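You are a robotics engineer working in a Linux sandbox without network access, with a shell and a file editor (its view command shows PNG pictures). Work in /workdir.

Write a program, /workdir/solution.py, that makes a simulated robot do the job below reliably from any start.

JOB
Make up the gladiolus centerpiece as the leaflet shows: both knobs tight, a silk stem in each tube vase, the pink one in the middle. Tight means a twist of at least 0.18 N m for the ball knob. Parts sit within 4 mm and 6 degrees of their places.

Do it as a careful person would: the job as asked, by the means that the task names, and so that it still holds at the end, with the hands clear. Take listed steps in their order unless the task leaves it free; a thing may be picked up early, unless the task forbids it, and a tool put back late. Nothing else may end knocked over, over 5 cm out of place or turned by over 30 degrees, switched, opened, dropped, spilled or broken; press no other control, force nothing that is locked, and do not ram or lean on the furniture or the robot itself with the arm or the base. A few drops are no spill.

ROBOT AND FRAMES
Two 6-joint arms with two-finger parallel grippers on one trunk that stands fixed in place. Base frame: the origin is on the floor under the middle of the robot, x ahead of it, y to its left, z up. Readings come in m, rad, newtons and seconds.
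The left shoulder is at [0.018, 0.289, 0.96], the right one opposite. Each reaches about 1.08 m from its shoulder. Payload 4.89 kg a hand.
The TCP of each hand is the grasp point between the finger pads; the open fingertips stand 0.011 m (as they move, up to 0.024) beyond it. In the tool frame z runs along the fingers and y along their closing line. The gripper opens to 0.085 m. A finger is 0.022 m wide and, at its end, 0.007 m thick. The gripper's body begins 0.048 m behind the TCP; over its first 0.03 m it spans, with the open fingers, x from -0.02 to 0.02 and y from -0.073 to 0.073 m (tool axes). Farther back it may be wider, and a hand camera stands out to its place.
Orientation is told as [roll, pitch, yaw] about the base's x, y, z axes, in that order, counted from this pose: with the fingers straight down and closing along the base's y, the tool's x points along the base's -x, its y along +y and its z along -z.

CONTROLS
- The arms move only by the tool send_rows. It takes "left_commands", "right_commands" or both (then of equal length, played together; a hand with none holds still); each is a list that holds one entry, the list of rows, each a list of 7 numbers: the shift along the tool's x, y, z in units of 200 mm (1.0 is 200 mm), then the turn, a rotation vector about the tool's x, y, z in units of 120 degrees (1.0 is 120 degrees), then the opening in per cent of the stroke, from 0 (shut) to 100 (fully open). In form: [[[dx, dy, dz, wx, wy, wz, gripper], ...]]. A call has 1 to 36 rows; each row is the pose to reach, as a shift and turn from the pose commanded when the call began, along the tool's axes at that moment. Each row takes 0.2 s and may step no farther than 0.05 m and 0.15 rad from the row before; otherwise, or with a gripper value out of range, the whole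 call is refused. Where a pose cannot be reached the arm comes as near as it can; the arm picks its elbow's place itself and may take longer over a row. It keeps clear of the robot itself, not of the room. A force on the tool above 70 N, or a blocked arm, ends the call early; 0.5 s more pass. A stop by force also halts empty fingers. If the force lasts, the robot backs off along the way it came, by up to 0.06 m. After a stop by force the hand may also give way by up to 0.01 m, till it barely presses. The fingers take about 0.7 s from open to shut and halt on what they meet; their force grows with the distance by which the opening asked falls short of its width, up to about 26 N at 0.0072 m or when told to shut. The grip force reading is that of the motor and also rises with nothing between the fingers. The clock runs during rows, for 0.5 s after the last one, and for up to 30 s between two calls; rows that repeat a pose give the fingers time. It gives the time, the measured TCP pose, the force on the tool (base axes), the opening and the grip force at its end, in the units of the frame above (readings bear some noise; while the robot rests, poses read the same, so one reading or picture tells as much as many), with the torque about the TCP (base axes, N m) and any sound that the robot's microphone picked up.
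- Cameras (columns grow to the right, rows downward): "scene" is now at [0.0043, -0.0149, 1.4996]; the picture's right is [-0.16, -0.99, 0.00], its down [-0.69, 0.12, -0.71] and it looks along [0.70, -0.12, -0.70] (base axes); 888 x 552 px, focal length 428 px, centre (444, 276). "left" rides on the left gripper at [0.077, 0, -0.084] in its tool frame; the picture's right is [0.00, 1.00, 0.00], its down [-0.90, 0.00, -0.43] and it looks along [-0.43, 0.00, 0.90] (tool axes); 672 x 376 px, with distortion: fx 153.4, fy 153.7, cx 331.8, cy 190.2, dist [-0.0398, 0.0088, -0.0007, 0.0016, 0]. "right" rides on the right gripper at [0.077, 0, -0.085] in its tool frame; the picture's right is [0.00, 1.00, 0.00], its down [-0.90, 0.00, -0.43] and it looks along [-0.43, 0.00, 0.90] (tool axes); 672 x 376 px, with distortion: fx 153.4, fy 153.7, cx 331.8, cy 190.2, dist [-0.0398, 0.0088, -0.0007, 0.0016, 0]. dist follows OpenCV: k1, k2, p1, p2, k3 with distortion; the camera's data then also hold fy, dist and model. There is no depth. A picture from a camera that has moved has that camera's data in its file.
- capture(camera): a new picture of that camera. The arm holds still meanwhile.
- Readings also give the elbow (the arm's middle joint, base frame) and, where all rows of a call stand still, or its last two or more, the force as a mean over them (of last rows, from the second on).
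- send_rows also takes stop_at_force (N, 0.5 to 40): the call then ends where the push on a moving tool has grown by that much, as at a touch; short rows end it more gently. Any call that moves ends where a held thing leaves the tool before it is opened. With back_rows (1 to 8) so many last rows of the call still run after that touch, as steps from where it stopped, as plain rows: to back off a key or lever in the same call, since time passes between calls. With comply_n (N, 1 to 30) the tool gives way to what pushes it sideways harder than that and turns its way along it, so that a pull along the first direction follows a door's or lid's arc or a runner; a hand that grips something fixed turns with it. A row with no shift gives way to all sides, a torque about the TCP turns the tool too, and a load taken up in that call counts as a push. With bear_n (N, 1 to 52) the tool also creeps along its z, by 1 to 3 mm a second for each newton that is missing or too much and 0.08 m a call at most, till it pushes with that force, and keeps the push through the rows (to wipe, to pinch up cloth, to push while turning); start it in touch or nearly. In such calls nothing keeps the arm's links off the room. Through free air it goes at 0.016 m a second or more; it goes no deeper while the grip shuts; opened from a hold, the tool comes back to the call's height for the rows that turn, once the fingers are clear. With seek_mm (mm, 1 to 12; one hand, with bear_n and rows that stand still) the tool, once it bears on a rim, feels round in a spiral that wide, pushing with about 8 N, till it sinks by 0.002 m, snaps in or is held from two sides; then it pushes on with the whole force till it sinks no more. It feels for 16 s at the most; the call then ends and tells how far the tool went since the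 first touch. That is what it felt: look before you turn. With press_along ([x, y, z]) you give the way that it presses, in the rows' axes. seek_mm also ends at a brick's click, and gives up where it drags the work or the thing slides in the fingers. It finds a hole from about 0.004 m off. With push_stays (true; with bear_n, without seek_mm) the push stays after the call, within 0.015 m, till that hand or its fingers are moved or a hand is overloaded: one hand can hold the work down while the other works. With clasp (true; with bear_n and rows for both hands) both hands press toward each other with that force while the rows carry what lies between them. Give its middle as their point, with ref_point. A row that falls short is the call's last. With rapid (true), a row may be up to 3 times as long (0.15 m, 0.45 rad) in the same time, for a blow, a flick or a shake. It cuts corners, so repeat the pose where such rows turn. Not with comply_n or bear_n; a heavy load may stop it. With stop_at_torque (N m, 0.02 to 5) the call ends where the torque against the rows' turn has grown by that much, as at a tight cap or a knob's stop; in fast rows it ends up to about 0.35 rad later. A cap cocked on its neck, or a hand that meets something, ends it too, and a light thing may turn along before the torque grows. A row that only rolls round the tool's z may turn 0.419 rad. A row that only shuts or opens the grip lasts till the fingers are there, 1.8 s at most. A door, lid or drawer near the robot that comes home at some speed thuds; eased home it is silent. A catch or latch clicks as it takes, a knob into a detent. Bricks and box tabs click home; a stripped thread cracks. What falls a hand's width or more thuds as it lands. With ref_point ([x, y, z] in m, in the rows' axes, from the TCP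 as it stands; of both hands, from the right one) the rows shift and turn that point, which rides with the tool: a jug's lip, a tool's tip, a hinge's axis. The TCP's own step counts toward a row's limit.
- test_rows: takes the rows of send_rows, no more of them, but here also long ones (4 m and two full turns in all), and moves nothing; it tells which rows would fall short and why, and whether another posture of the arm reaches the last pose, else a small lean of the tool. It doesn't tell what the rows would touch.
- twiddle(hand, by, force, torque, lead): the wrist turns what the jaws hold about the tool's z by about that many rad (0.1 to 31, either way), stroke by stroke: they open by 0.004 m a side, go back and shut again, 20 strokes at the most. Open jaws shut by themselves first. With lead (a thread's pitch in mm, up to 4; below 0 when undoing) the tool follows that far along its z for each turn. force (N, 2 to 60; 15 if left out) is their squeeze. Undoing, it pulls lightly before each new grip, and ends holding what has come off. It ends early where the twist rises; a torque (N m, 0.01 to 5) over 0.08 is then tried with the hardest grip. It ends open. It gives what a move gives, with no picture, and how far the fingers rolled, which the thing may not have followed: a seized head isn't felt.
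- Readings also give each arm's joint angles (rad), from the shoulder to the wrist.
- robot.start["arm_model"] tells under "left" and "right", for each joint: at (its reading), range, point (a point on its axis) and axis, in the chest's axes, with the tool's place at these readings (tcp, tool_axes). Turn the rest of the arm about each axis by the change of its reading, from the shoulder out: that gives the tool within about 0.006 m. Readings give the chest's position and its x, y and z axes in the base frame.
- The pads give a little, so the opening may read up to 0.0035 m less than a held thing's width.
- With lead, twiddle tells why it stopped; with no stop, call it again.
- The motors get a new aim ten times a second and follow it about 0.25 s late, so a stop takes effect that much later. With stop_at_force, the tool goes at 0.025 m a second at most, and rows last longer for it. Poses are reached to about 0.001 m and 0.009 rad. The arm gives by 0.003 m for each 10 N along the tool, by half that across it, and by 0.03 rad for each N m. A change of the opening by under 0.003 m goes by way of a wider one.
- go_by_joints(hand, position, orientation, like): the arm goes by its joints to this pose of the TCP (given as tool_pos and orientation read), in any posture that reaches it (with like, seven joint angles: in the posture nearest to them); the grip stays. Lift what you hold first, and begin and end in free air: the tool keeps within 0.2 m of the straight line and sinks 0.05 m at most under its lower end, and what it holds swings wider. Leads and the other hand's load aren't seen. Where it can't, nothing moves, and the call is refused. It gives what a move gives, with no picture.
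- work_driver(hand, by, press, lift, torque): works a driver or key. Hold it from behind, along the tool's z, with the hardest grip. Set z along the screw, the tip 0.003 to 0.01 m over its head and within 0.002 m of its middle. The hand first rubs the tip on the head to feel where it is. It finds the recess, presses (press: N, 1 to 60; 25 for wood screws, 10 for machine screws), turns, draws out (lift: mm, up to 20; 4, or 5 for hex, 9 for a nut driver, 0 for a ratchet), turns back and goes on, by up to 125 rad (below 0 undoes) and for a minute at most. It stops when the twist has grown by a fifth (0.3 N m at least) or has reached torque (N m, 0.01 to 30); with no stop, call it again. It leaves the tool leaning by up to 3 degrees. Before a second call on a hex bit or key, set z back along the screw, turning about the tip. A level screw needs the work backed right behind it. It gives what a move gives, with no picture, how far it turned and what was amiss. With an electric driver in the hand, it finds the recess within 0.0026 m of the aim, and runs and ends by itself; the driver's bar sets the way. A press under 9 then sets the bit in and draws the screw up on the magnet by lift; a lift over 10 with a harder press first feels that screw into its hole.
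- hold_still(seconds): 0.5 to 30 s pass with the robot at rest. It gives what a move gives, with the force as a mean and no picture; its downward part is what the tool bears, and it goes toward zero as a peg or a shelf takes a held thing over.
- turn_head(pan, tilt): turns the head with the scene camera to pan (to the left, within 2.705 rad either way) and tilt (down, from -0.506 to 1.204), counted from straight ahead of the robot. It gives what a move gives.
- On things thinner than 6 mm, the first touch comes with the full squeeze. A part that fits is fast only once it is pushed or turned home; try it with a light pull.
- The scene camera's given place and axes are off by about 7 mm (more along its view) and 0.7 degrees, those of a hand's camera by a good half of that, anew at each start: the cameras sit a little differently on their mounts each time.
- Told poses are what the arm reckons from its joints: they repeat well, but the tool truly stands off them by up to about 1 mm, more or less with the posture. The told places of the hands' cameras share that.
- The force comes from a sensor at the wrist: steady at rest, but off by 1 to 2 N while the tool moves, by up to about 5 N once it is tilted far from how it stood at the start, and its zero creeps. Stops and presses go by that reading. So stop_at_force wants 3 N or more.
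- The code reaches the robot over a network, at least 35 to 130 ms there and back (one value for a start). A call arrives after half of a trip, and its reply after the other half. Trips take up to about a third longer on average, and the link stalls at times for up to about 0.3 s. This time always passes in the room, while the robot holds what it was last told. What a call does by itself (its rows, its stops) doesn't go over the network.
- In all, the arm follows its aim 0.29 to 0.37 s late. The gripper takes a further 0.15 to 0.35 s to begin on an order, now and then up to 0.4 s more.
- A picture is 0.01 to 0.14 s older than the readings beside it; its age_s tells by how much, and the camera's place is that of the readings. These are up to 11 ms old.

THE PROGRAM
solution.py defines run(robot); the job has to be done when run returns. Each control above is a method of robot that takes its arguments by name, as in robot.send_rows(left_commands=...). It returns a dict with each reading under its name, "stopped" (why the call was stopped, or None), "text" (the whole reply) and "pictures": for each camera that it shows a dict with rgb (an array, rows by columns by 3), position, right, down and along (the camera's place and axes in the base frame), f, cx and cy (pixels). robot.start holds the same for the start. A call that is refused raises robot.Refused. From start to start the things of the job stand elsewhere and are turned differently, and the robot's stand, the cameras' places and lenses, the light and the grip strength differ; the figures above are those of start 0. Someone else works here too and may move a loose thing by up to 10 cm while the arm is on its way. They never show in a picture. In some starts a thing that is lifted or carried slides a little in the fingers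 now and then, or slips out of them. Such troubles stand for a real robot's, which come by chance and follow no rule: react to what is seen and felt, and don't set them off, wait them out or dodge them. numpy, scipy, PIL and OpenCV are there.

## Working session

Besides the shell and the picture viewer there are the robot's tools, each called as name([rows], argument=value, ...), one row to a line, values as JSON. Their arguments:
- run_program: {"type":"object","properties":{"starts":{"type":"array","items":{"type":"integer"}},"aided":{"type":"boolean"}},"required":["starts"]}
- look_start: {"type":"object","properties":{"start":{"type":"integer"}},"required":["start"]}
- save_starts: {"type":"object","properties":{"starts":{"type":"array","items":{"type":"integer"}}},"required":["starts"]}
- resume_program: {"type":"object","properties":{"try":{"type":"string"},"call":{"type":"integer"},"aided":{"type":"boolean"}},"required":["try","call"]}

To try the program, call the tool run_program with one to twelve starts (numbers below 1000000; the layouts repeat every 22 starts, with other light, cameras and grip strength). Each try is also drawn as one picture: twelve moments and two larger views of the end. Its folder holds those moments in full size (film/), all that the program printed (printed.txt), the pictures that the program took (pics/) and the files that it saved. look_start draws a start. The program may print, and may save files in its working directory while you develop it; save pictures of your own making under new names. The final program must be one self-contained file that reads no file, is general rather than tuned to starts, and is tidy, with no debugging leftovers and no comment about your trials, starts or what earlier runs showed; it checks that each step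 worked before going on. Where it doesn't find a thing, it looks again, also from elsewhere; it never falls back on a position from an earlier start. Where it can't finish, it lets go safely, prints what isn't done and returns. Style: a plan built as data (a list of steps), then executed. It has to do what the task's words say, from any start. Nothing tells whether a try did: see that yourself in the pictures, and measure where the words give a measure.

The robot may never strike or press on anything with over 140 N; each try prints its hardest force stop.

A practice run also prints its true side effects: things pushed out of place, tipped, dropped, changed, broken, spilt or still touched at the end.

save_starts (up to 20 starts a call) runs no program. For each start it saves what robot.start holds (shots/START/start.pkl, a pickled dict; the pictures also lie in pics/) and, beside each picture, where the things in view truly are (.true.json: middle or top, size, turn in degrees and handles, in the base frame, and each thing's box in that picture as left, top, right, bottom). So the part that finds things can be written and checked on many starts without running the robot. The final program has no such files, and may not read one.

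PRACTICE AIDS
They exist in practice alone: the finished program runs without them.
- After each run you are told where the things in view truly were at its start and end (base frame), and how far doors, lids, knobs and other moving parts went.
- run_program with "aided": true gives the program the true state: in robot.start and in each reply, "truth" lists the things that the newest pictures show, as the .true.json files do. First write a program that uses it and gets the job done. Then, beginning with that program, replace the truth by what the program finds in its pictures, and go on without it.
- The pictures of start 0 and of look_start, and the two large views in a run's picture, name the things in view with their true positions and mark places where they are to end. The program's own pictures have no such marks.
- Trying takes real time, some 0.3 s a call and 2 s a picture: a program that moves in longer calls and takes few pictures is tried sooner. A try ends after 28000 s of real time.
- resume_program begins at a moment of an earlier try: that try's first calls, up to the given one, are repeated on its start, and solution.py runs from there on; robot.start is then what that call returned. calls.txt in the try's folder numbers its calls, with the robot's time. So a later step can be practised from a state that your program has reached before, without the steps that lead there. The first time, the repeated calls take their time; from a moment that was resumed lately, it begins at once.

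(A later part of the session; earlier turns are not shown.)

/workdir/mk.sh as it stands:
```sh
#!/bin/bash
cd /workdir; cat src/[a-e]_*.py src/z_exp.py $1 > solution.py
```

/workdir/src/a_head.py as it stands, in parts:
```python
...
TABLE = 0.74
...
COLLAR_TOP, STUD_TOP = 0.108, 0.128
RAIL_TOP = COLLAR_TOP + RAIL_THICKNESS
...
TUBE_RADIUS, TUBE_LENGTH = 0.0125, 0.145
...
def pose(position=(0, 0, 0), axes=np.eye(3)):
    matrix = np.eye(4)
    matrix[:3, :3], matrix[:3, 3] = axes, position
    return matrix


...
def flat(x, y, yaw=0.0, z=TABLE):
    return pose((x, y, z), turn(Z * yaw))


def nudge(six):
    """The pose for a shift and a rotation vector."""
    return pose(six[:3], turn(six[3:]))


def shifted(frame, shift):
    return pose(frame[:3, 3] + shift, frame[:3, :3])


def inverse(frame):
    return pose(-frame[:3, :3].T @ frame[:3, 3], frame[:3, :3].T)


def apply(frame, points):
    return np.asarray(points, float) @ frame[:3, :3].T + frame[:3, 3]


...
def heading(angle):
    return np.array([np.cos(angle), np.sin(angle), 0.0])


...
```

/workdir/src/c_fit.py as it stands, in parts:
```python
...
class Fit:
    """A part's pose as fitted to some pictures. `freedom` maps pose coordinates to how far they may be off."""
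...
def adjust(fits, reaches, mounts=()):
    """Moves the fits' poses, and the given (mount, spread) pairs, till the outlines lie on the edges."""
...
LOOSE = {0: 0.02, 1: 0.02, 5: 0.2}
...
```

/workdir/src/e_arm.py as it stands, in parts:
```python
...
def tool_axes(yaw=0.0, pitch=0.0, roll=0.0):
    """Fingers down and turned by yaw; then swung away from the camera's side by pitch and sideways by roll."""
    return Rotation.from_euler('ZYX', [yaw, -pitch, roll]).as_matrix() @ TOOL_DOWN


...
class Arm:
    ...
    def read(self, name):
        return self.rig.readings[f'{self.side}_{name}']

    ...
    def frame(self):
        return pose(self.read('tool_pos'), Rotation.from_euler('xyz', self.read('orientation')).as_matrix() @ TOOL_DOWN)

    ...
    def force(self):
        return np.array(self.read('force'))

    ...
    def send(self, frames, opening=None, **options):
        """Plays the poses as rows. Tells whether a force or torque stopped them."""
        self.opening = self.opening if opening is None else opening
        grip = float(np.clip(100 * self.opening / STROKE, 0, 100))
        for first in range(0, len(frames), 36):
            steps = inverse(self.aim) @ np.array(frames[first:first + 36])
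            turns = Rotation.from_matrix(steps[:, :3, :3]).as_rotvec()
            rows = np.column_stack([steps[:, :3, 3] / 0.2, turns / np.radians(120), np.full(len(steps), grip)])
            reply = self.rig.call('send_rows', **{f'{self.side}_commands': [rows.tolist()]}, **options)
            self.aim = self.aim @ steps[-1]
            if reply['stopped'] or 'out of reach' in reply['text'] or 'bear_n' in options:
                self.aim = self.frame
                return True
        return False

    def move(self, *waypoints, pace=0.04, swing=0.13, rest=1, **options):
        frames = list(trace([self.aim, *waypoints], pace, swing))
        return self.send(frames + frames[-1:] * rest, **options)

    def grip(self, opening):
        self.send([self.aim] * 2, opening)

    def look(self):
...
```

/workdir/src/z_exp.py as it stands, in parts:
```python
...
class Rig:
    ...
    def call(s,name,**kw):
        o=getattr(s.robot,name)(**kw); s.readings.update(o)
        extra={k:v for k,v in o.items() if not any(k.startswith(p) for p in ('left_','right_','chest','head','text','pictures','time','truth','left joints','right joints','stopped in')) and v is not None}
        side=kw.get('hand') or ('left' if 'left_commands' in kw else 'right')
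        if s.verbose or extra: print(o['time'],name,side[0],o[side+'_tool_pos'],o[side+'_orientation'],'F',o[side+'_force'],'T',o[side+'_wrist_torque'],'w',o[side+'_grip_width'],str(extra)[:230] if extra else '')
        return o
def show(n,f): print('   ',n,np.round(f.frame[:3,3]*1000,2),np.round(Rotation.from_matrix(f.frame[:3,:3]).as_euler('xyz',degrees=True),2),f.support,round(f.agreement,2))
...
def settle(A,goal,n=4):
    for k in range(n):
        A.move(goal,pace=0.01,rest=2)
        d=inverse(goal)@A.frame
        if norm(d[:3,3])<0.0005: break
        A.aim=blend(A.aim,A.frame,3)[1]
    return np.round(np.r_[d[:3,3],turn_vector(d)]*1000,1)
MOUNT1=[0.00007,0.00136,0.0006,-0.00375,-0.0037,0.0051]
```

resume_program(try="008_start1", call=19)

```text
start 1: the program ran to its end; ended at 216 s after 26 calls; force stops 0; side effects: none; picture: runs/011_start1/film.png
truly, at the start (base frame, m): vase stand base middle [0.76, -0.173, 0.804], turned 44.0 degrees; top rail middle [0.79, 0.003, 0.746], turned 3.0 degrees; tube vase middle [0.674, 0.214, 0.812], turned 87.0 degrees; silk gladiolus middle [0.827, -0.484, 0.776], turned -81.0 degrees; tube vase middle [0.827, 0.229, 0.812], turned 173.0 degrees; silk gladiolus middle [0.839, -0.558, 0.776], turned -81.0 degrees; tube vase middle [0.975, 0.004, 0.812], turned -166.0 degrees; silk gladiolus middle [0.816, -0.41, 0.776], turned -81.0 degrees; ball knob middle [0.769, 0.214, 0.757], turned -154.0 degrees; ball knob middle [0.703, 0.108, 0.757], turned -91.0 degrees; garage door remote middle [0.76, 0.39, 0.748], turned 7.0 degrees; blue mailer right inner wall middle [0.745, 0.493, 0.741], turned to -0.0 degrees (shut 90.0, open 0.0); blue mailer right wall top middle [0.745, 0.525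, 0.741], turned to -0.0 degrees (shut 90.0, open 0.0); blue mailer right front ear middle [0.671, 0.57, 0.741], turned to -0.0 degrees (shut 90.0, open 0.0); blue mailer right outer wall middle [0.745, 0.557, 0.741], turned to -0.0 degrees (shut 90.0, open 0.0); tube holder middle [0.86, 0.145, 0.753], turned -90.0 degrees
truly, at the end (base frame, m): vase stand base middle [0.768, -0.183, 0.804], turned 38.0 degrees; top rail middle [0.769, -0.183, 0.854], turned 38.0 degrees; tube vase middle [0.674, 0.214, 0.812], turned 87.0 degrees; silk gladiolus middle [0.827, -0.484, 0.776], turned -81.0 degrees; tube vase middle [0.827, 0.229, 0.812], turned 173.0 degrees; silk gladiolus middle [0.839, -0.558, 0.776], turned -81.0 degrees; tube vase middle [0.975, 0.004, 0.812], turned -166.0 degrees; silk gladiolus middle [0.816, -0.41, 0.776], turned -81.0 degrees; ball knob middle [0.769, 0.214, 0.757], turned -154.0 degrees; ball knob middle [0.675, -0.255, 0.877], turned -114.0 degrees; stem rest middle [0.819, -0.485, 0.759], turned -81.0 degrees
truly, parts that move: blue mailer right inner wall turns from 90 (shut) to 0 (open) degrees: -0 at the start, -0 to -0 on the way, -0 at the end; blue mailer right wall top turns from 90 (shut) to 0 (open) degrees: -0 at the start, -0 to -0 on the way, -0 at the end; blue mailer right front ear turns from 90 (shut) to 0 (open) degrees: -0 at the start, -0 to -0 on the way, -0 at the end; blue mailer right outer wall turns from 90 (shut) to 0 (open) degrees: -0 at the start, -0 to -0 on the way, -0 at the end
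    rail [ 761.71 -172.27  848.  ] [ 0.    0.   44.57] 165 0.79
    knob [703.28 108.97 740.  ] [0. 0. 0.] 28 0.97
[-0.5  0.6 -0.3  5.   5.  -6. ]
0.0251
    held [ 676.58 -254.32  899.44] [ 0.15 -0.23  0.11] 6 1.0
[0.00015733 0.00043957 0.03028297] [ 0.00031014 -0.00043193  0.03030447]
[ 0.7 -0.  -0.5  6.   1.  -2. ]
51.3 send_rows r [0.677, -0.2548, 0.8964] [-0.011, 0.006, 0.508] F [0.0, 0.0, 0.1] T [0.04, 0.01, 0.0] w 0.0251 {'stopped': "stopped in row 8 (right hand): the force on the tool changed by as much as was asked; the commanded pose now lies on the row's line, as far along as the tool got"}
knob at [-1.18945104e-01  4.29487758e-05  1.26104523e-01]
117.6 twiddle r [0.6757, -0.2552, 0.894] [-0.002, -0.006, -2.643] F [0.0, 0.8, -0.5] T [-0.13, 0.02, -0.02] w 0.038 {'fingers rolled': 18.85, 'strokes': 7}
time: 117.6
left_tool_pos: [0.4499, 0.6005, 1.1503]
left_orientation: [0.0, 0.0, 0.0]
left_force: [0.3, -0.5, 0.1]
left_mean force: [0.08, -0.34, 0.31]
left_wrist_torque: [0.07, 0.03, 0.0]
left_grip_width: 0.0851
left_grip_force: 0.0
left_joint angles: [-0.75, -0.197, 0.0, 1.73, 1.531, 1.571, -0.752]
left_elbow: [0.0041, 0.358, 1.3769]
right_tool_pos: [0.6757, -0.2552, 0.894]
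right_orientation: [-0.002, -0.006, -2.643]
right_force: [0.0, 0.8, -0.5]
right_mean force: [0.07, 0.62, -0.25]
right_wrist_torque: [-0.13, 0.02, -0.02]
right_grip_width: 0.038
right_grip_force: 0.0
right_joint angles: [0
180.2 twiddle r [0.6748, -0.2552, 0.8922] [-0.009, 0.008, -2.641] F [0.4, 0.4, 0.0] T [-0.07, 0.07, -0.02] w 0.038 {'fingers rolled': 15.708, 'strokes': 6}

214.9 twiddle r [0.6748, -0.2551, 0.8923] [0.009, 0.007, -0.157] F [0.0, 0.3, 0.6] T [-0.06, 0.01, -0.02] w 0.0372 {'stopped': 'the twist at the wrist rose to the torque asked for', 'fingers rolled': 3.56, 'strokes': 4}

216.2 send_rows r [0.6745, -0.2551, 0.9526] [0.009, 0.007, -0.157] F [0.1, 0.2, 0.3] T [-0.04, 0.02, -0.02] w 0.0452
```

```bash
cd /workdir; cat runs/011_start1/calls.txt | tail -9; python3 -c "
import cv2,glob,numpy as np
f=sorted(glob.glob('runs/011_start1/pics/*right.png'))[-5:]
im=[cv2.resize(cv2.imread(x)[90:330,260:410],None,fx=2,fy=2,interpolation=cv2.INTER_CUBIC) for x in f]; cv2.imwrite('v/a.png',np.hstack(im))"
cat > e3.py <<'E'
def run(robot):
    g=Rig(robot); L,R=g.L,g.R; R.opening=0.038; R.mount[:]=MOUNT1
    for i in range(3):
        o=g.call('twiddle',hand='right',by=31,force=15,torque=0.08,lead=1.0)
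        if o['stopped']: break
    R.aim=R.frame; p=R.frame[:3,3]
    R.move(pose(p,tool_axes(0.0)),pose(p,tool_axes(1.5)),swing=0.4*0.35)
    R.grip(0)
    g.call('hold_still',seconds=0.5)
    R.move(shifted(R.aim,-0.004*Z),pace=0.001)
    for k in range(3):
        R.move(R.aim@nudge(np.array([0,0,0,0,0,1.0])),swing=0.03,stop_at_torque=0.25)
        g.call('hold_still',seconds=0.5)
    R.grip(0.045)
    R.move(shifted(R.aim,0.06*Z)); R.look()
E
./mk.sh e3.py
```

```text
37 49.0 s send_rows
38 51.3 s send_rows
39 51.4 s capture
40 117.6 s twiddle
41 180.2 s twiddle
42 214.9 s twiddle
43 215.0 s capture
44 216.2 s send_rows
45 216.3 s capture
```

View /workdir/v/a.png

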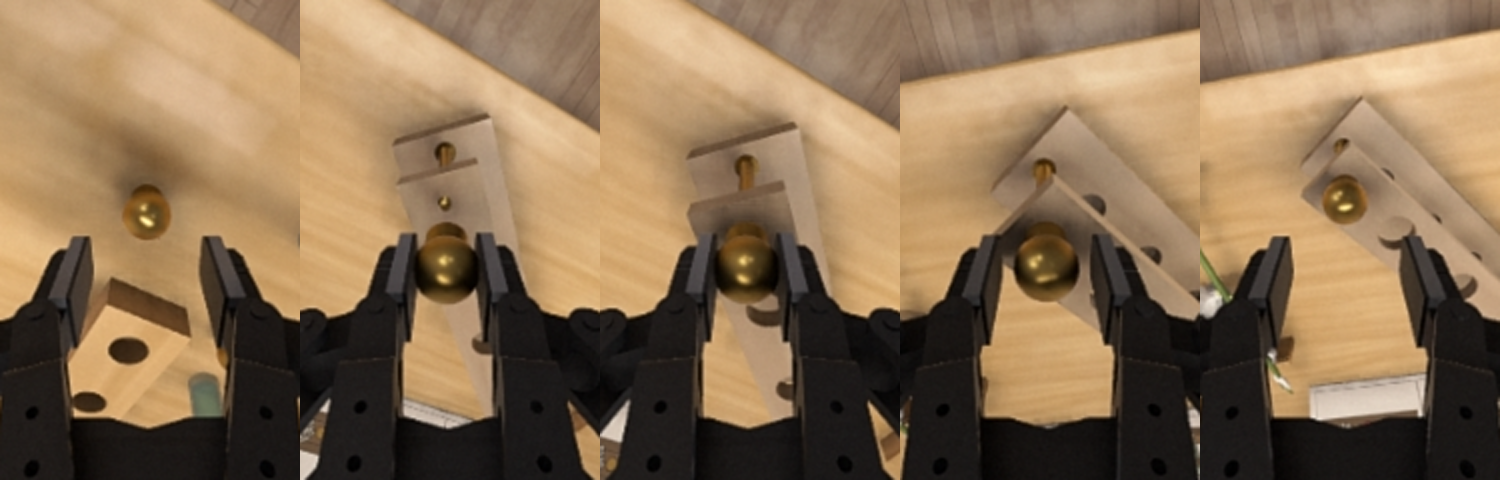

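resume_program(try="011_start1", call=41)

```text
start 1: the program ran to its end; ended at 237 s after 16 calls; force stops 0; side effects: none; picture: runs/012_start1/film.png
truly, at the start (base frame, m): vase stand base middle [0.76, -0.173, 0.804], turned 44.0 degrees; top rail middle [0.79, 0.003, 0.746], turned 3.0 degrees; tube vase middle [0.674, 0.214, 0.812], turned 87.0 degrees; silk gladiolus middle [0.827, -0.484, 0.776], turned -81.0 degrees; tube vase middle [0.827, 0.229, 0.812], turned 173.0 degrees; silk gladiolus middle [0.839, -0.558, 0.776], turned -81.0 degrees; tube vase middle [0.975, 0.004, 0.812], turned -166.0 degrees; silk gladiolus middle [0.816, -0.41, 0.776], turned -81.0 degrees; ball knob middle [0.769, 0.214, 0.757], turned -154.0 degrees; ball knob middle [0.703, 0.108, 0.757], turned -91.0 degrees; garage door remote middle [0.76, 0.39, 0.748], turned 7.0 degrees; blue mailer right inner wall middle [0.745, 0.493, 0.741], turned to -0.0 degrees (shut 90.0, open 0.0); blue mailer right wall top middle [0.745, 0.525, 0.741], turned to -0.0 degrees (shut 90.0, open 0.0); blue mailer right front ear middle [0.671, 0.57, 0.741], turned to -0.0 degrees (shut 90.0, open 0.0); blue mailer right outer wall middle [0.745, 0.557, 0.741], turned to -0.0 degrees (shut 90.0, open 0.0); tube holder middle [0.86, 0.145, 0.753], turned -90.0 degrees
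truly, at the end (base frame, m): vase stand base middle [0.76, -0.174, 0.804], turned 44.0 degrees; top rail middle [0.761, -0.174, 0.854], turned 44.0 degrees; tube vase middle [0.674, 0.214, 0.812], turned 87.0 degrees; silk gladiolus middle [0.827, -0.484, 0.776], turned -81.0 degrees; tube vase middle [0.827, 0.229, 0.812], turned 173.0 degrees; silk gladiolus middle [0.839, -0.558, 0.776], turned -81.0 degrees; tube vase middle [0.975, 0.004, 0.812], turned -166.0 degrees; silk gladiolus middle [0.816, -0.41, 0.776], turned -81.0 degrees; ball knob middle [0.769, 0.214, 0.757], turned -154.0 degrees; ball knob middle [0.675, -0.256, 0.877], turned -101.0 degrees; stem rest middle [0.819, -0.485, 0.759], turned -81.0 degrees
truly, parts that move: blue mailer right inner wall turns from 90 (shut) to 0 (open) degrees: -0 at the start, -0 to -0 on the way, -0 at the end; blue mailer right wall top turns from 90 (shut) to 0 (open) degrees: -0 at the start, -0 to -0 on the way, -0 at the end; blue mailer right front ear turns from 90 (shut) to 0 (open) degrees: -0 at the start, -0 to -0 on the way, -0 at the end; blue mailer right outer wall turns from 90 (shut) to 0 (open) degrees: -0 at the start, -0 to -0 on the way, -0 at the end
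214.6 twiddle r [0.676, -0.2549, 0.891] [-0.012, 0.011, 0.37] F [0.9, 0.6, 0.0] T [-0.11, 0.14, -0.01] w 0.0372 {'stopped': 'the twist at the wrist rose to the torque asked for', 'fingers rolled': 3.176, 'strokes': 4}
218.3 send_rows r [0.6761, -0.2549, 0.8911] [0.004, -0.002, 1.503] F [0.8, -0.1, 0.1] T [-0.01, 0.11, 0.0] w 0.0372 
219.7 send_rows r [0.6758, -0.2549, 0.8911] [0.005, -0.002, 1.501] F [-0.9, 0.5, 0.3] T [-0.1, 0.11, -0.02] w 0.0251 
220.8 hold_still r [0.6758, -0.2549, 0.8911] [0.005, -0.002, 1.501] F [-1.0, 0.3, 0.4] T [-0.07, 0.13, -0.02] w 0.0251 
222.7 send_rows r [0.6758, -0.2549, 0.8911] [0.004, -0.002, 1.501] F [-1.5, -0.1, 9.2] T [-0.06, 0.22, -0.03] w 0.0251 
228.7 send_rows r [0.676, -0.2547, 0.8905] [-0.003, 0.0, 1.148] F [-0.7, 0.9, 1.7] T [-0.13, 0.07, -0.15] w 0.0243 {'stopped': 'stopped in row 13 (right hand): the torque grew by the amount asked; the commanded pose is now the measured one'}
229.8 hold_still r [0.6759, -0.2547, 0.8905] [-0.003, 0.0, 1.152] F [-1.3, 0.2, 1.2] T [-0.06, -0.13, -0.1] w 0.0243 
230.9 send_rows r [0.6756, -0.2548, 0.8905] [-0.003, 0.002, 1.133] F [1.4, 0.1, 0.6] T [-0.05, 0.03, -0.2] w 0.0243 {'stopped': 'stopped in row 3 (right hand): the torque grew by the amount asked; the commanded pose is now the measured one'}
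232.0 hold_still r [0.6756, -0.2548, 0.8905] [-0.004, 0.002, 1.136] F [-1.8, -0.5, 1.4] T [0.01, 0.0, -0.14] w 0.0243 
233.1 send_rows r [0.6754, -0.2547, 0.8903] [-0.002, 0.0, 1.106] F [-0.3, 0.8, 0.5] T [-0.03, 0.05, -0.24] w 0.0243 {'stopped': 'stopped in row 3 (right hand): the torque grew by the amount asked; the commanded pose is now the measured one'}
234.2 hold_still r [0.6753, -0.2548, 0.8903] [-0.002, 0.001, 1.112] F [-2.1, -0.1, 1.7] T [-0.03, 0.01, -0.14] w 0.0243 
235.8 send_rows r [0.6753, -0.2548, 0.8903] [-0.001, 0.002, 1.115] F [-0.3, 0.5, 0.3] T [-0.1, -0.04, -0.01] w 0.0452 
237.1 send_rows r [0.6751, -0.2548, 0.9505] [-0.003, 0.0, 1.115] F [0.3, 0.9, 0.1] T [-0.14, 0.04, -0.02] w 0.0452
```

```bash
cd /workdir; cat runs/012_start1/calls.txt | tail -15 | head -7; cat > e3.py <<'E'
def run(robot):
    g=Rig(robot); L,R=g.L,g.R; R.opening=0; g.verbose=False
    R.move(shifted(R.aim,-0.005*Z),pace=0.001)
    for k in range(45):
        R.move(R.aim@nudge(np.array([0,0,0,0,0,0.02])),rest=2)
        print(round(0.02*k+.02,2),R.read('orientation')[2],R.read('wrist_torque')[2],R.force[2],R.width,g.readings.get('sound'),end=' | ')
    R.move(R.frame); R.grip(0.045)
    R.move(shifted(R.aim,0.06*Z))
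E
./mk.sh e3.py
```

```text
43 180.9 s capture
44 214.6 s twiddle
45 218.3 s send_rows
46 219.7 s send_rows
47 220.8 s hold_still
48 222.7 s send_rows
49 228.7 s send_rows
```

resume_program(try="012_start1", call=47)

```text
start 1: the program crashed; ended at 270 s after 40 calls; force stops 0; side effects: vases knob1 is still touched; picture: runs/013_start1/film.png
truly, at the start (base frame, m): vase stand base middle [0.76, -0.173, 0.804], turned 44.0 degrees; top rail middle [0.79, 0.003, 0.746], turned 3.0 degrees; tube vase middle [0.674, 0.214, 0.812], turned 87.0 degrees; silk gladiolus middle [0.827, -0.484, 0.776], turned -81.0 degrees; tube vase middle [0.827, 0.229, 0.812], turned 173.0 degrees; silk gladiolus middle [0.839, -0.558, 0.776], turned -81.0 degrees; tube vase middle [0.975, 0.004, 0.812], turned -166.0 degrees; silk gladiolus middle [0.816, -0.41, 0.776], turned -81.0 degrees; ball knob middle [0.769, 0.214, 0.757], turned -154.0 degrees; ball knob middle [0.703, 0.108, 0.757], turned -91.0 degrees; garage door remote middle [0.76, 0.39, 0.748], turned 7.0 degrees; blue mailer right inner wall middle [0.745, 0.493, 0.741], turned to -0.0 degrees (shut 90.0, open 0.0); blue mailer right wall top middle [0.745, 0.525, 0.741], turned to -0.0 degrees (shut 90.0, open 0.0); blue mailer right front ear middle [0.671, 0.57, 0.741], turned to -0.0 degrees (shut 90.0, open 0.0); blue mailer right outer wall middle [0.745, 0.557, 0.741], turned to -0.0 degrees (shut 90.0, open 0.0); tube holder middle [0.86, 0.145, 0.753], turned -90.0 degrees
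truly, at the end (base frame, m): vase stand base middle [0.761, -0.174, 0.804], turned 44.0 degrees; top rail middle [0.762, -0.174, 0.854], turned 44.0 degrees; tube vase middle [0.674, 0.214, 0.812], turned 87.0 degrees; silk gladiolus middle [0.827, -0.484, 0.776], turned -81.0 degrees; tube vase middle [0.827, 0.229, 0.812], turned 173.0 degrees; silk gladiolus middle [0.839, -0.558, 0.776], turned -81.0 degrees; tube vase middle [0.975, 0.004, 0.812], turned -166.0 degrees; silk gladiolus middle [0.816, -0.41, 0.776], turned -81.0 degrees; ball knob middle [0.769, 0.214, 0.757], turned -154.0 degrees; ball knob middle [0.676, -0.256, 0.877], turned -110.0 degrees; stem rest middle [0.819, -0.485, 0.759], turned -81.0 degrees; post cap middle [0.77, -0.66, 0.758], turned -90.0 degrees
truly, parts that move: blue mailer right inner wall turns from 90 (shut) to 0 (open) degrees: -0 at the start, -0 to -0 on the way, -0 at the end; blue mailer right wall top turns from 90 (shut) to 0 (open) degrees: -0 at the start, -0 to -0 on the way, -0 at the end; blue mailer right front ear turns from 90 (shut) to 0 (open) degrees: -0 at the start, -0 to -0 on the way, -0 at the end; blue mailer right outer wall turns from 90 (shut) to 0 (open) degrees: -0 at the start, -0 to -0 on the way, -0 at the end
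6 1.442 0.04 10.6 0.0247 None | 0.08 1.42 0.03 10.8 0.0247 None | 0.1 1.405 0.04 11.1 0.0247 None | 0.12 1.382 0.05 11.5 0.0247 None | 0.14 1.361 0.03 10.3 0.0247 None | 0.16 1.346 0.07 10.3 0.0247 None | 0.18 1.321 0.08 10.3 0.0247 None | 0.2 1.305 0.09 10.4 0.0247 None | 0.22 1.281 0.11 9.2 0.0247 None | 0.24 1.265 0.11 8.7 0.0243 None | 0.26 1.248 0.12 9.5 0.0243 None | 0.28 1.222 0.13 8.9 0.0243 None | 0.3 1.208 0.13 8.3 0.0243 None | 0.32 1.187 0.16 8.0 0.0243 None | 0.34 1.162 0.16 9.1 0.0243 None | 0.36 1.145 0.16 8.8 0.0243 None | 0.38 1.126 0.2 8.6 0.0243 None | 0.4 1.103 0.21 8.4 0.0243 None | 0.42 1.085 0.2 7.3 0.0247 None | 0.44 1.065 0.22 8.2 0.0247 None | 0.46 1.045 0.26 9.1 0.0247 None | 0.48 1.028 0.24 7.6 0.0247 None | 0.5 1.009 0.24 8.8 0.0247 None | 0.52 0.989 0.3 8.7 0.0247 None | 0.54 0.972 0.27 7.6 0.0247 None | 0.56 0.949 0.3 8.0 0.0247 None | 0.58 0.932 0.3 8.7 0.0247 None | 0.6 0.911 0.36 9.2 0.0247 None | 0.62 0.893 0.31 8.1 0.0247 None | 0.64 0.868 0.29 8.5 0.0251 None | 0.66 0.85 0.23 9.1 0.0251 None | 0.68 0.832 0.3 8.7 0.0251 None | 0.7 0.806 0.28 8.7 0.0251 None | 0.72 0.787 0.26 8.9 0.0251 None | 0.74 0.77 0.25 6.6 0.0251 None | Traceback (most recent call last):
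  File "<frozen runpy>", line 203, in _run_module_as_main
  File "<frozen runpy>", line 88, in _run_code
  File "solution.py", line 489, in run
    R.move(R.aim@nudge(np.array([0,0,0,0,0,0.02])),rest=2)
    ~~~~~~^^^^^^^^^^^^^^^^^^^^^^^^^^^^^^^^^^^^^^^^^^^^^^^^
  File "solution.py", line 444, in move
    frames = list(trace([self.aim, *waypoints], pace, swing))
                  ~~~~~^^^^^^^^^^^^^^^^^^^^^^^^^^^^^^^^^^^^^
  File "solution.py", line 373, in trace
    size = max(norm((end - start)[:3, 3]) / pace, norm(turn_vector(inverse(start) @ end)) / swing)
                                                       ~~~~~~~~~~~^^^^^^^^^^^^^^^^^^^^^^
  File "solution.py", line 45, in turn_vector
    return Rotation.from_matrix(axes[:3, :3]).as_rotvec()
           ~~~~~~~~~~~~~~~~~~~~^^^^^^^^^^^^^^
  File "scipy/spatial/transform/_rotation.pyx", line 1143, in scipy.spatial.transform._rotation.Rotation.from_matrix
ValueError: Non-positive determinant (left-handed or null coordinate frame) in rotation matrix 0: [[6.50868354e-144 1.35894527e-142 5.86884994e-145]
 [2.33572898e-142 4.87675862e-141 2.10611605e-143]
 [1.00796275e-144 2.10452115e-143 9.08875364e-146]].
```

```bash
cd /workdir; python3 - <<'E'
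s=open('src/e_arm.py').read()
s=s.replace("            self.aim = self.aim @ steps[-1]\n","            self.aim = tidy(frames[first + len(steps) - 1])\n")
open('src/e_arm.py','w').write(s)
s=open('src/a_head.py').read()
s=s.replace("def apply(frame","def tidy(frame):\n    \"\"\"The pose freed of rounding errors.\"\"\"\n    return pose(frame[:3, 3], Rotation.from_matrix(frame[:3, :3]).as_matrix())\n\n\ndef apply(frame")
open('src/a_head.py','w').write(s)
E
cat > e4.py <<'E'
def run(robot):
    g=Rig(robot); L,R=g.L,g.R; g.verbose=False; R.opening=0.045; R.mount[:]=MOUNT1
    R.move(pose((.76,-.17,0.96),tool_axes(0.77)))
    rf=flat(.7607,-.1735,np.radians(44),TABLE+COLLAR_TOP)
    r=adjust([Fit(rf,rail_outline,[R.look()],LOOSE)],(5,4,3,2,1.5)); show('rail',r); B=shifted(r.frame,-COLLAR_TOP*Z)
    for K,hole,y0,pitch in (((.975,.004),0.07,0.4,0.7),((.674,.214),-0.07,0.8,0.0)):
        g.verbose=False
        ax=tool_axes(y0,pitch)
        def grasp(tf): return pose(tf[:3,3]+(TUBE_LENGTH-0.012)*Z-0.005*ax[:,2],ax)
        tf=flat(*K); G=grasp(tf)
        R.move(shifted(G,0.09*Z-0.04*heading(y0)),opening=0.05); V=[R.look()]
        R.move(shifted(G,0.045*Z)); V.append(R.look())
        k=adjust([Fit(tf,tube_outline,V,{0:.01,1:.01})],(5,4,3,2,1.5)); show('tube',k)
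        for v in V: show(' single',adjust([Fit(tf,tube_outline,[v],{0:.01,1:.01})],(5,4,3,2,1.5)))
        G=grasp(k.frame); print(settle(R,G)); R.grip(0); print(R.width,R.force)
        held=inverse(R.frame)@k.frame; R.look()
        R.move(shifted(G,0.06*Z),shifted(G,0.16*Z-0.06*heading(y0)),pace=0.03)
        tgt=pose(apply(B,(hole,0,RAIL_TOP+0.003)))
        R.move(shifted(tgt@inverse(held),0.02*Z)); 
        v=R.look(); h=adjust([Fit(v.tool@held,tube_outline,[v],{0:.003,1:.003,3:.03,4:.03})],(4,3,2,1.5)); show('held',h); print((v.tool@held)[:3,3])
        print(settle(R,tgt@inverse(held)))
        g.verbose=True
        R.move(shifted(R.aim,-0.118*Z),pace=0.004,stop_at_force=5)
        print('tube at',apply(inverse(B)@R.frame@held,(0,0,0)))
        R.look()
        if (inverse(B)@R.frame@held)[2,3]>0.03: break
        R.grip(0.04); R.move(shifted(R.aim,0.06*Z)); R.look()
        R.move(shifted(R.aim,0.05*Z-0.05*X))
E
./mk.sh e4.py; tail -2 runs/012_start1/calls.txt
```

```text
56 237.1 s send_rows
57 237.2 s capture
```

resume_program(try="012_start1", call=56)

```text
start 1: the program ran to its end; ended at 261 s after 23 calls; force stops 0; side effects: vases tube2 is still touched; picture: runs/014_start1/film.png
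truly, at the start (base frame, m): vase stand base middle [0.76, -0.173, 0.804], turned 44.0 degrees; top rail middle [0.79, 0.003, 0.746], turned 3.0 degrees; tube vase middle [0.674, 0.214, 0.812], turned 87.0 degrees; silk gladiolus middle [0.827, -0.484, 0.776], turned -81.0 degrees; tube vase middle [0.827, 0.229, 0.812], turned 173.0 degrees; silk gladiolus middle [0.839, -0.558, 0.776], turned -81.0 degrees; tube vase middle [0.975, 0.004, 0.812], turned -166.0 degrees; silk gladiolus middle [0.816, -0.41, 0.776], turned -81.0 degrees; ball knob middle [0.769, 0.214, 0.757], turned -154.0 degrees; ball knob middle [0.703, 0.108, 0.757], turned -91.0 degrees; garage door remote middle [0.76, 0.39, 0.748], turned 7.0 degrees; blue mailer right inner wall middle [0.745, 0.493, 0.741], turned to -0.0 degrees (shut 90.0, open 0.0); blue mailer right wall top middle [0.745, 0.525, 0.741], turned to -0.0 degrees (shut 90.0, open 0.0); blue mailer right front ear middle [0.671, 0.57, 0.741], turned to -0.0 degrees (shut 90.0, open 0.0); blue mailer right outer wall middle [0.745, 0.557, 0.741], turned to -0.0 degrees (shut 90.0, open 0.0); tube holder middle [0.86, 0.145, 0.753], turned -90.0 degrees
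truly, at the end (base frame, m): vase stand base middle [0.76, -0.174, 0.804], turned 44.0 degrees; top rail middle [0.761, -0.174, 0.854], turned 44.0 degrees; tube vase middle [0.674, 0.214, 0.812], turned 87.0 degrees; silk gladiolus middle [0.827, -0.484, 0.776], turned -81.0 degrees; tube vase middle [0.827, 0.229, 0.812], turned 173.0 degrees; silk gladiolus middle [0.839, -0.558, 0.776], turned -81.0 degrees; tube vase middle [0.792, -0.131, 0.933], turned -163.0 degrees; silk gladiolus middle [0.816, -0.41, 0.776], turned -81.0 degrees; ball knob middle [0.769, 0.214, 0.757], turned -154.0 degrees; ball knob middle [0.675, -0.256, 0.877], turned -101.0 degrees; leaflet middle [1.13, -0.157, 0.873], turned -90.0 degrees; tube holder middle [0.86, 0.145, 0.753], turned -90.0 degrees; stem rest middle [0.819, -0.485, 0.759], turned -81.0 degrees
truly, parts that move: blue mailer right inner wall turns from 90 (shut) to 0 (open) degrees: -0 at the start, -0 to -0 on the way, -0 at the end; blue mailer right wall top turns from 90 (shut) to 0 (open) degrees: -0 at the start, -0 to -0 on the way, -0 at the end; blue mailer right front ear turns from 90 (shut) to 0 (open) degrees: -0 at the start, -0 to -0 on the way, -0 at the end; blue mailer right outer wall turns from 90 (shut) to 0 (open) degrees: -0 at the start, -0 to -0 on the way, -0 at the end
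    rail [ 761.61 -173.24  848.  ] [ 0.    0.   43.85] 148 0.74
    tube [993.76  12.94 740.  ] [0. 0. 0.] 98 0.68
     single [998.3   14.73 740.  ] [0. 0. 0.] 61 0.85
     single [991.06  11.9  740.  ] [0. 0. 0.] 53 0.74
[ 0.4  0.   0.2  0.8 -7.  -3.8]
0.0258 [-2.4 -0.1  1.7]
    held [ 809.48 -123.01  882.43] [-0.63 -0.7  -0.07] 30 0.56
[ 0.81108441 -0.12382942  0.88244151]
[-0.2  0.5 -0.1 -0.4 -3.   3. ]
261.0 send_rows r [0.8089, -0.125, 0.9955] [0.002, -0.71, 0.396] F [-2.3, 0.9, 3.2] T [-0.15, -0.01, -0.13] w 0.0258 {'stopped': "stopped in row 3 (right hand): the force on the tool changed by as much as was asked; the commanded pose now lies on the row's line, as far along as the tool got"}
tube at [0.07023817 0.00076599 0.1194066 ]
```

```bash
cd /workdir; python3 -c "
import cv2,glob,numpy as np
f=sorted(glob.glob('runs/014_start1/pics/*right.png'))[-5:]
im=[cv2.resize(cv2.imread(x)[0:330,282:382],None,fx=3,fy=3,interpolation=cv2.INTER_CUBIC) for x in f]; cv2.imwrite('v/a.png',np.hstack(im))
a=cv2.imread(f[1]); print(a[150,310:356,::-1].T)"
```

```text
[[218 187 144 112 147 149 167 163 144 120 108  89  82 103 108 108 109 114
  117 117 116 116 117 115 113 101 104 110 108 107 104  97  93 110 131 157
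  175 179 181 183 185 189 191 191 192 195]
 [203 175 133 101 134 134 149 146 131 112 108  97  96 120 128 131 133 137
  141 142 141 140 141 139 137 125 128 134 132 129 121 108  96 104 113 129
  139 140 140 143 144 147 150 150 150 152]
 [189 159 116  83 116 116 130 127 116 100  95  84  83 106 112 114 115 120
  122 123 123 122 122 120 119 107 109 114 113 110 104  92  79  83  86  90
   92  90  89  90  91  94  96  95  94  96]]
```

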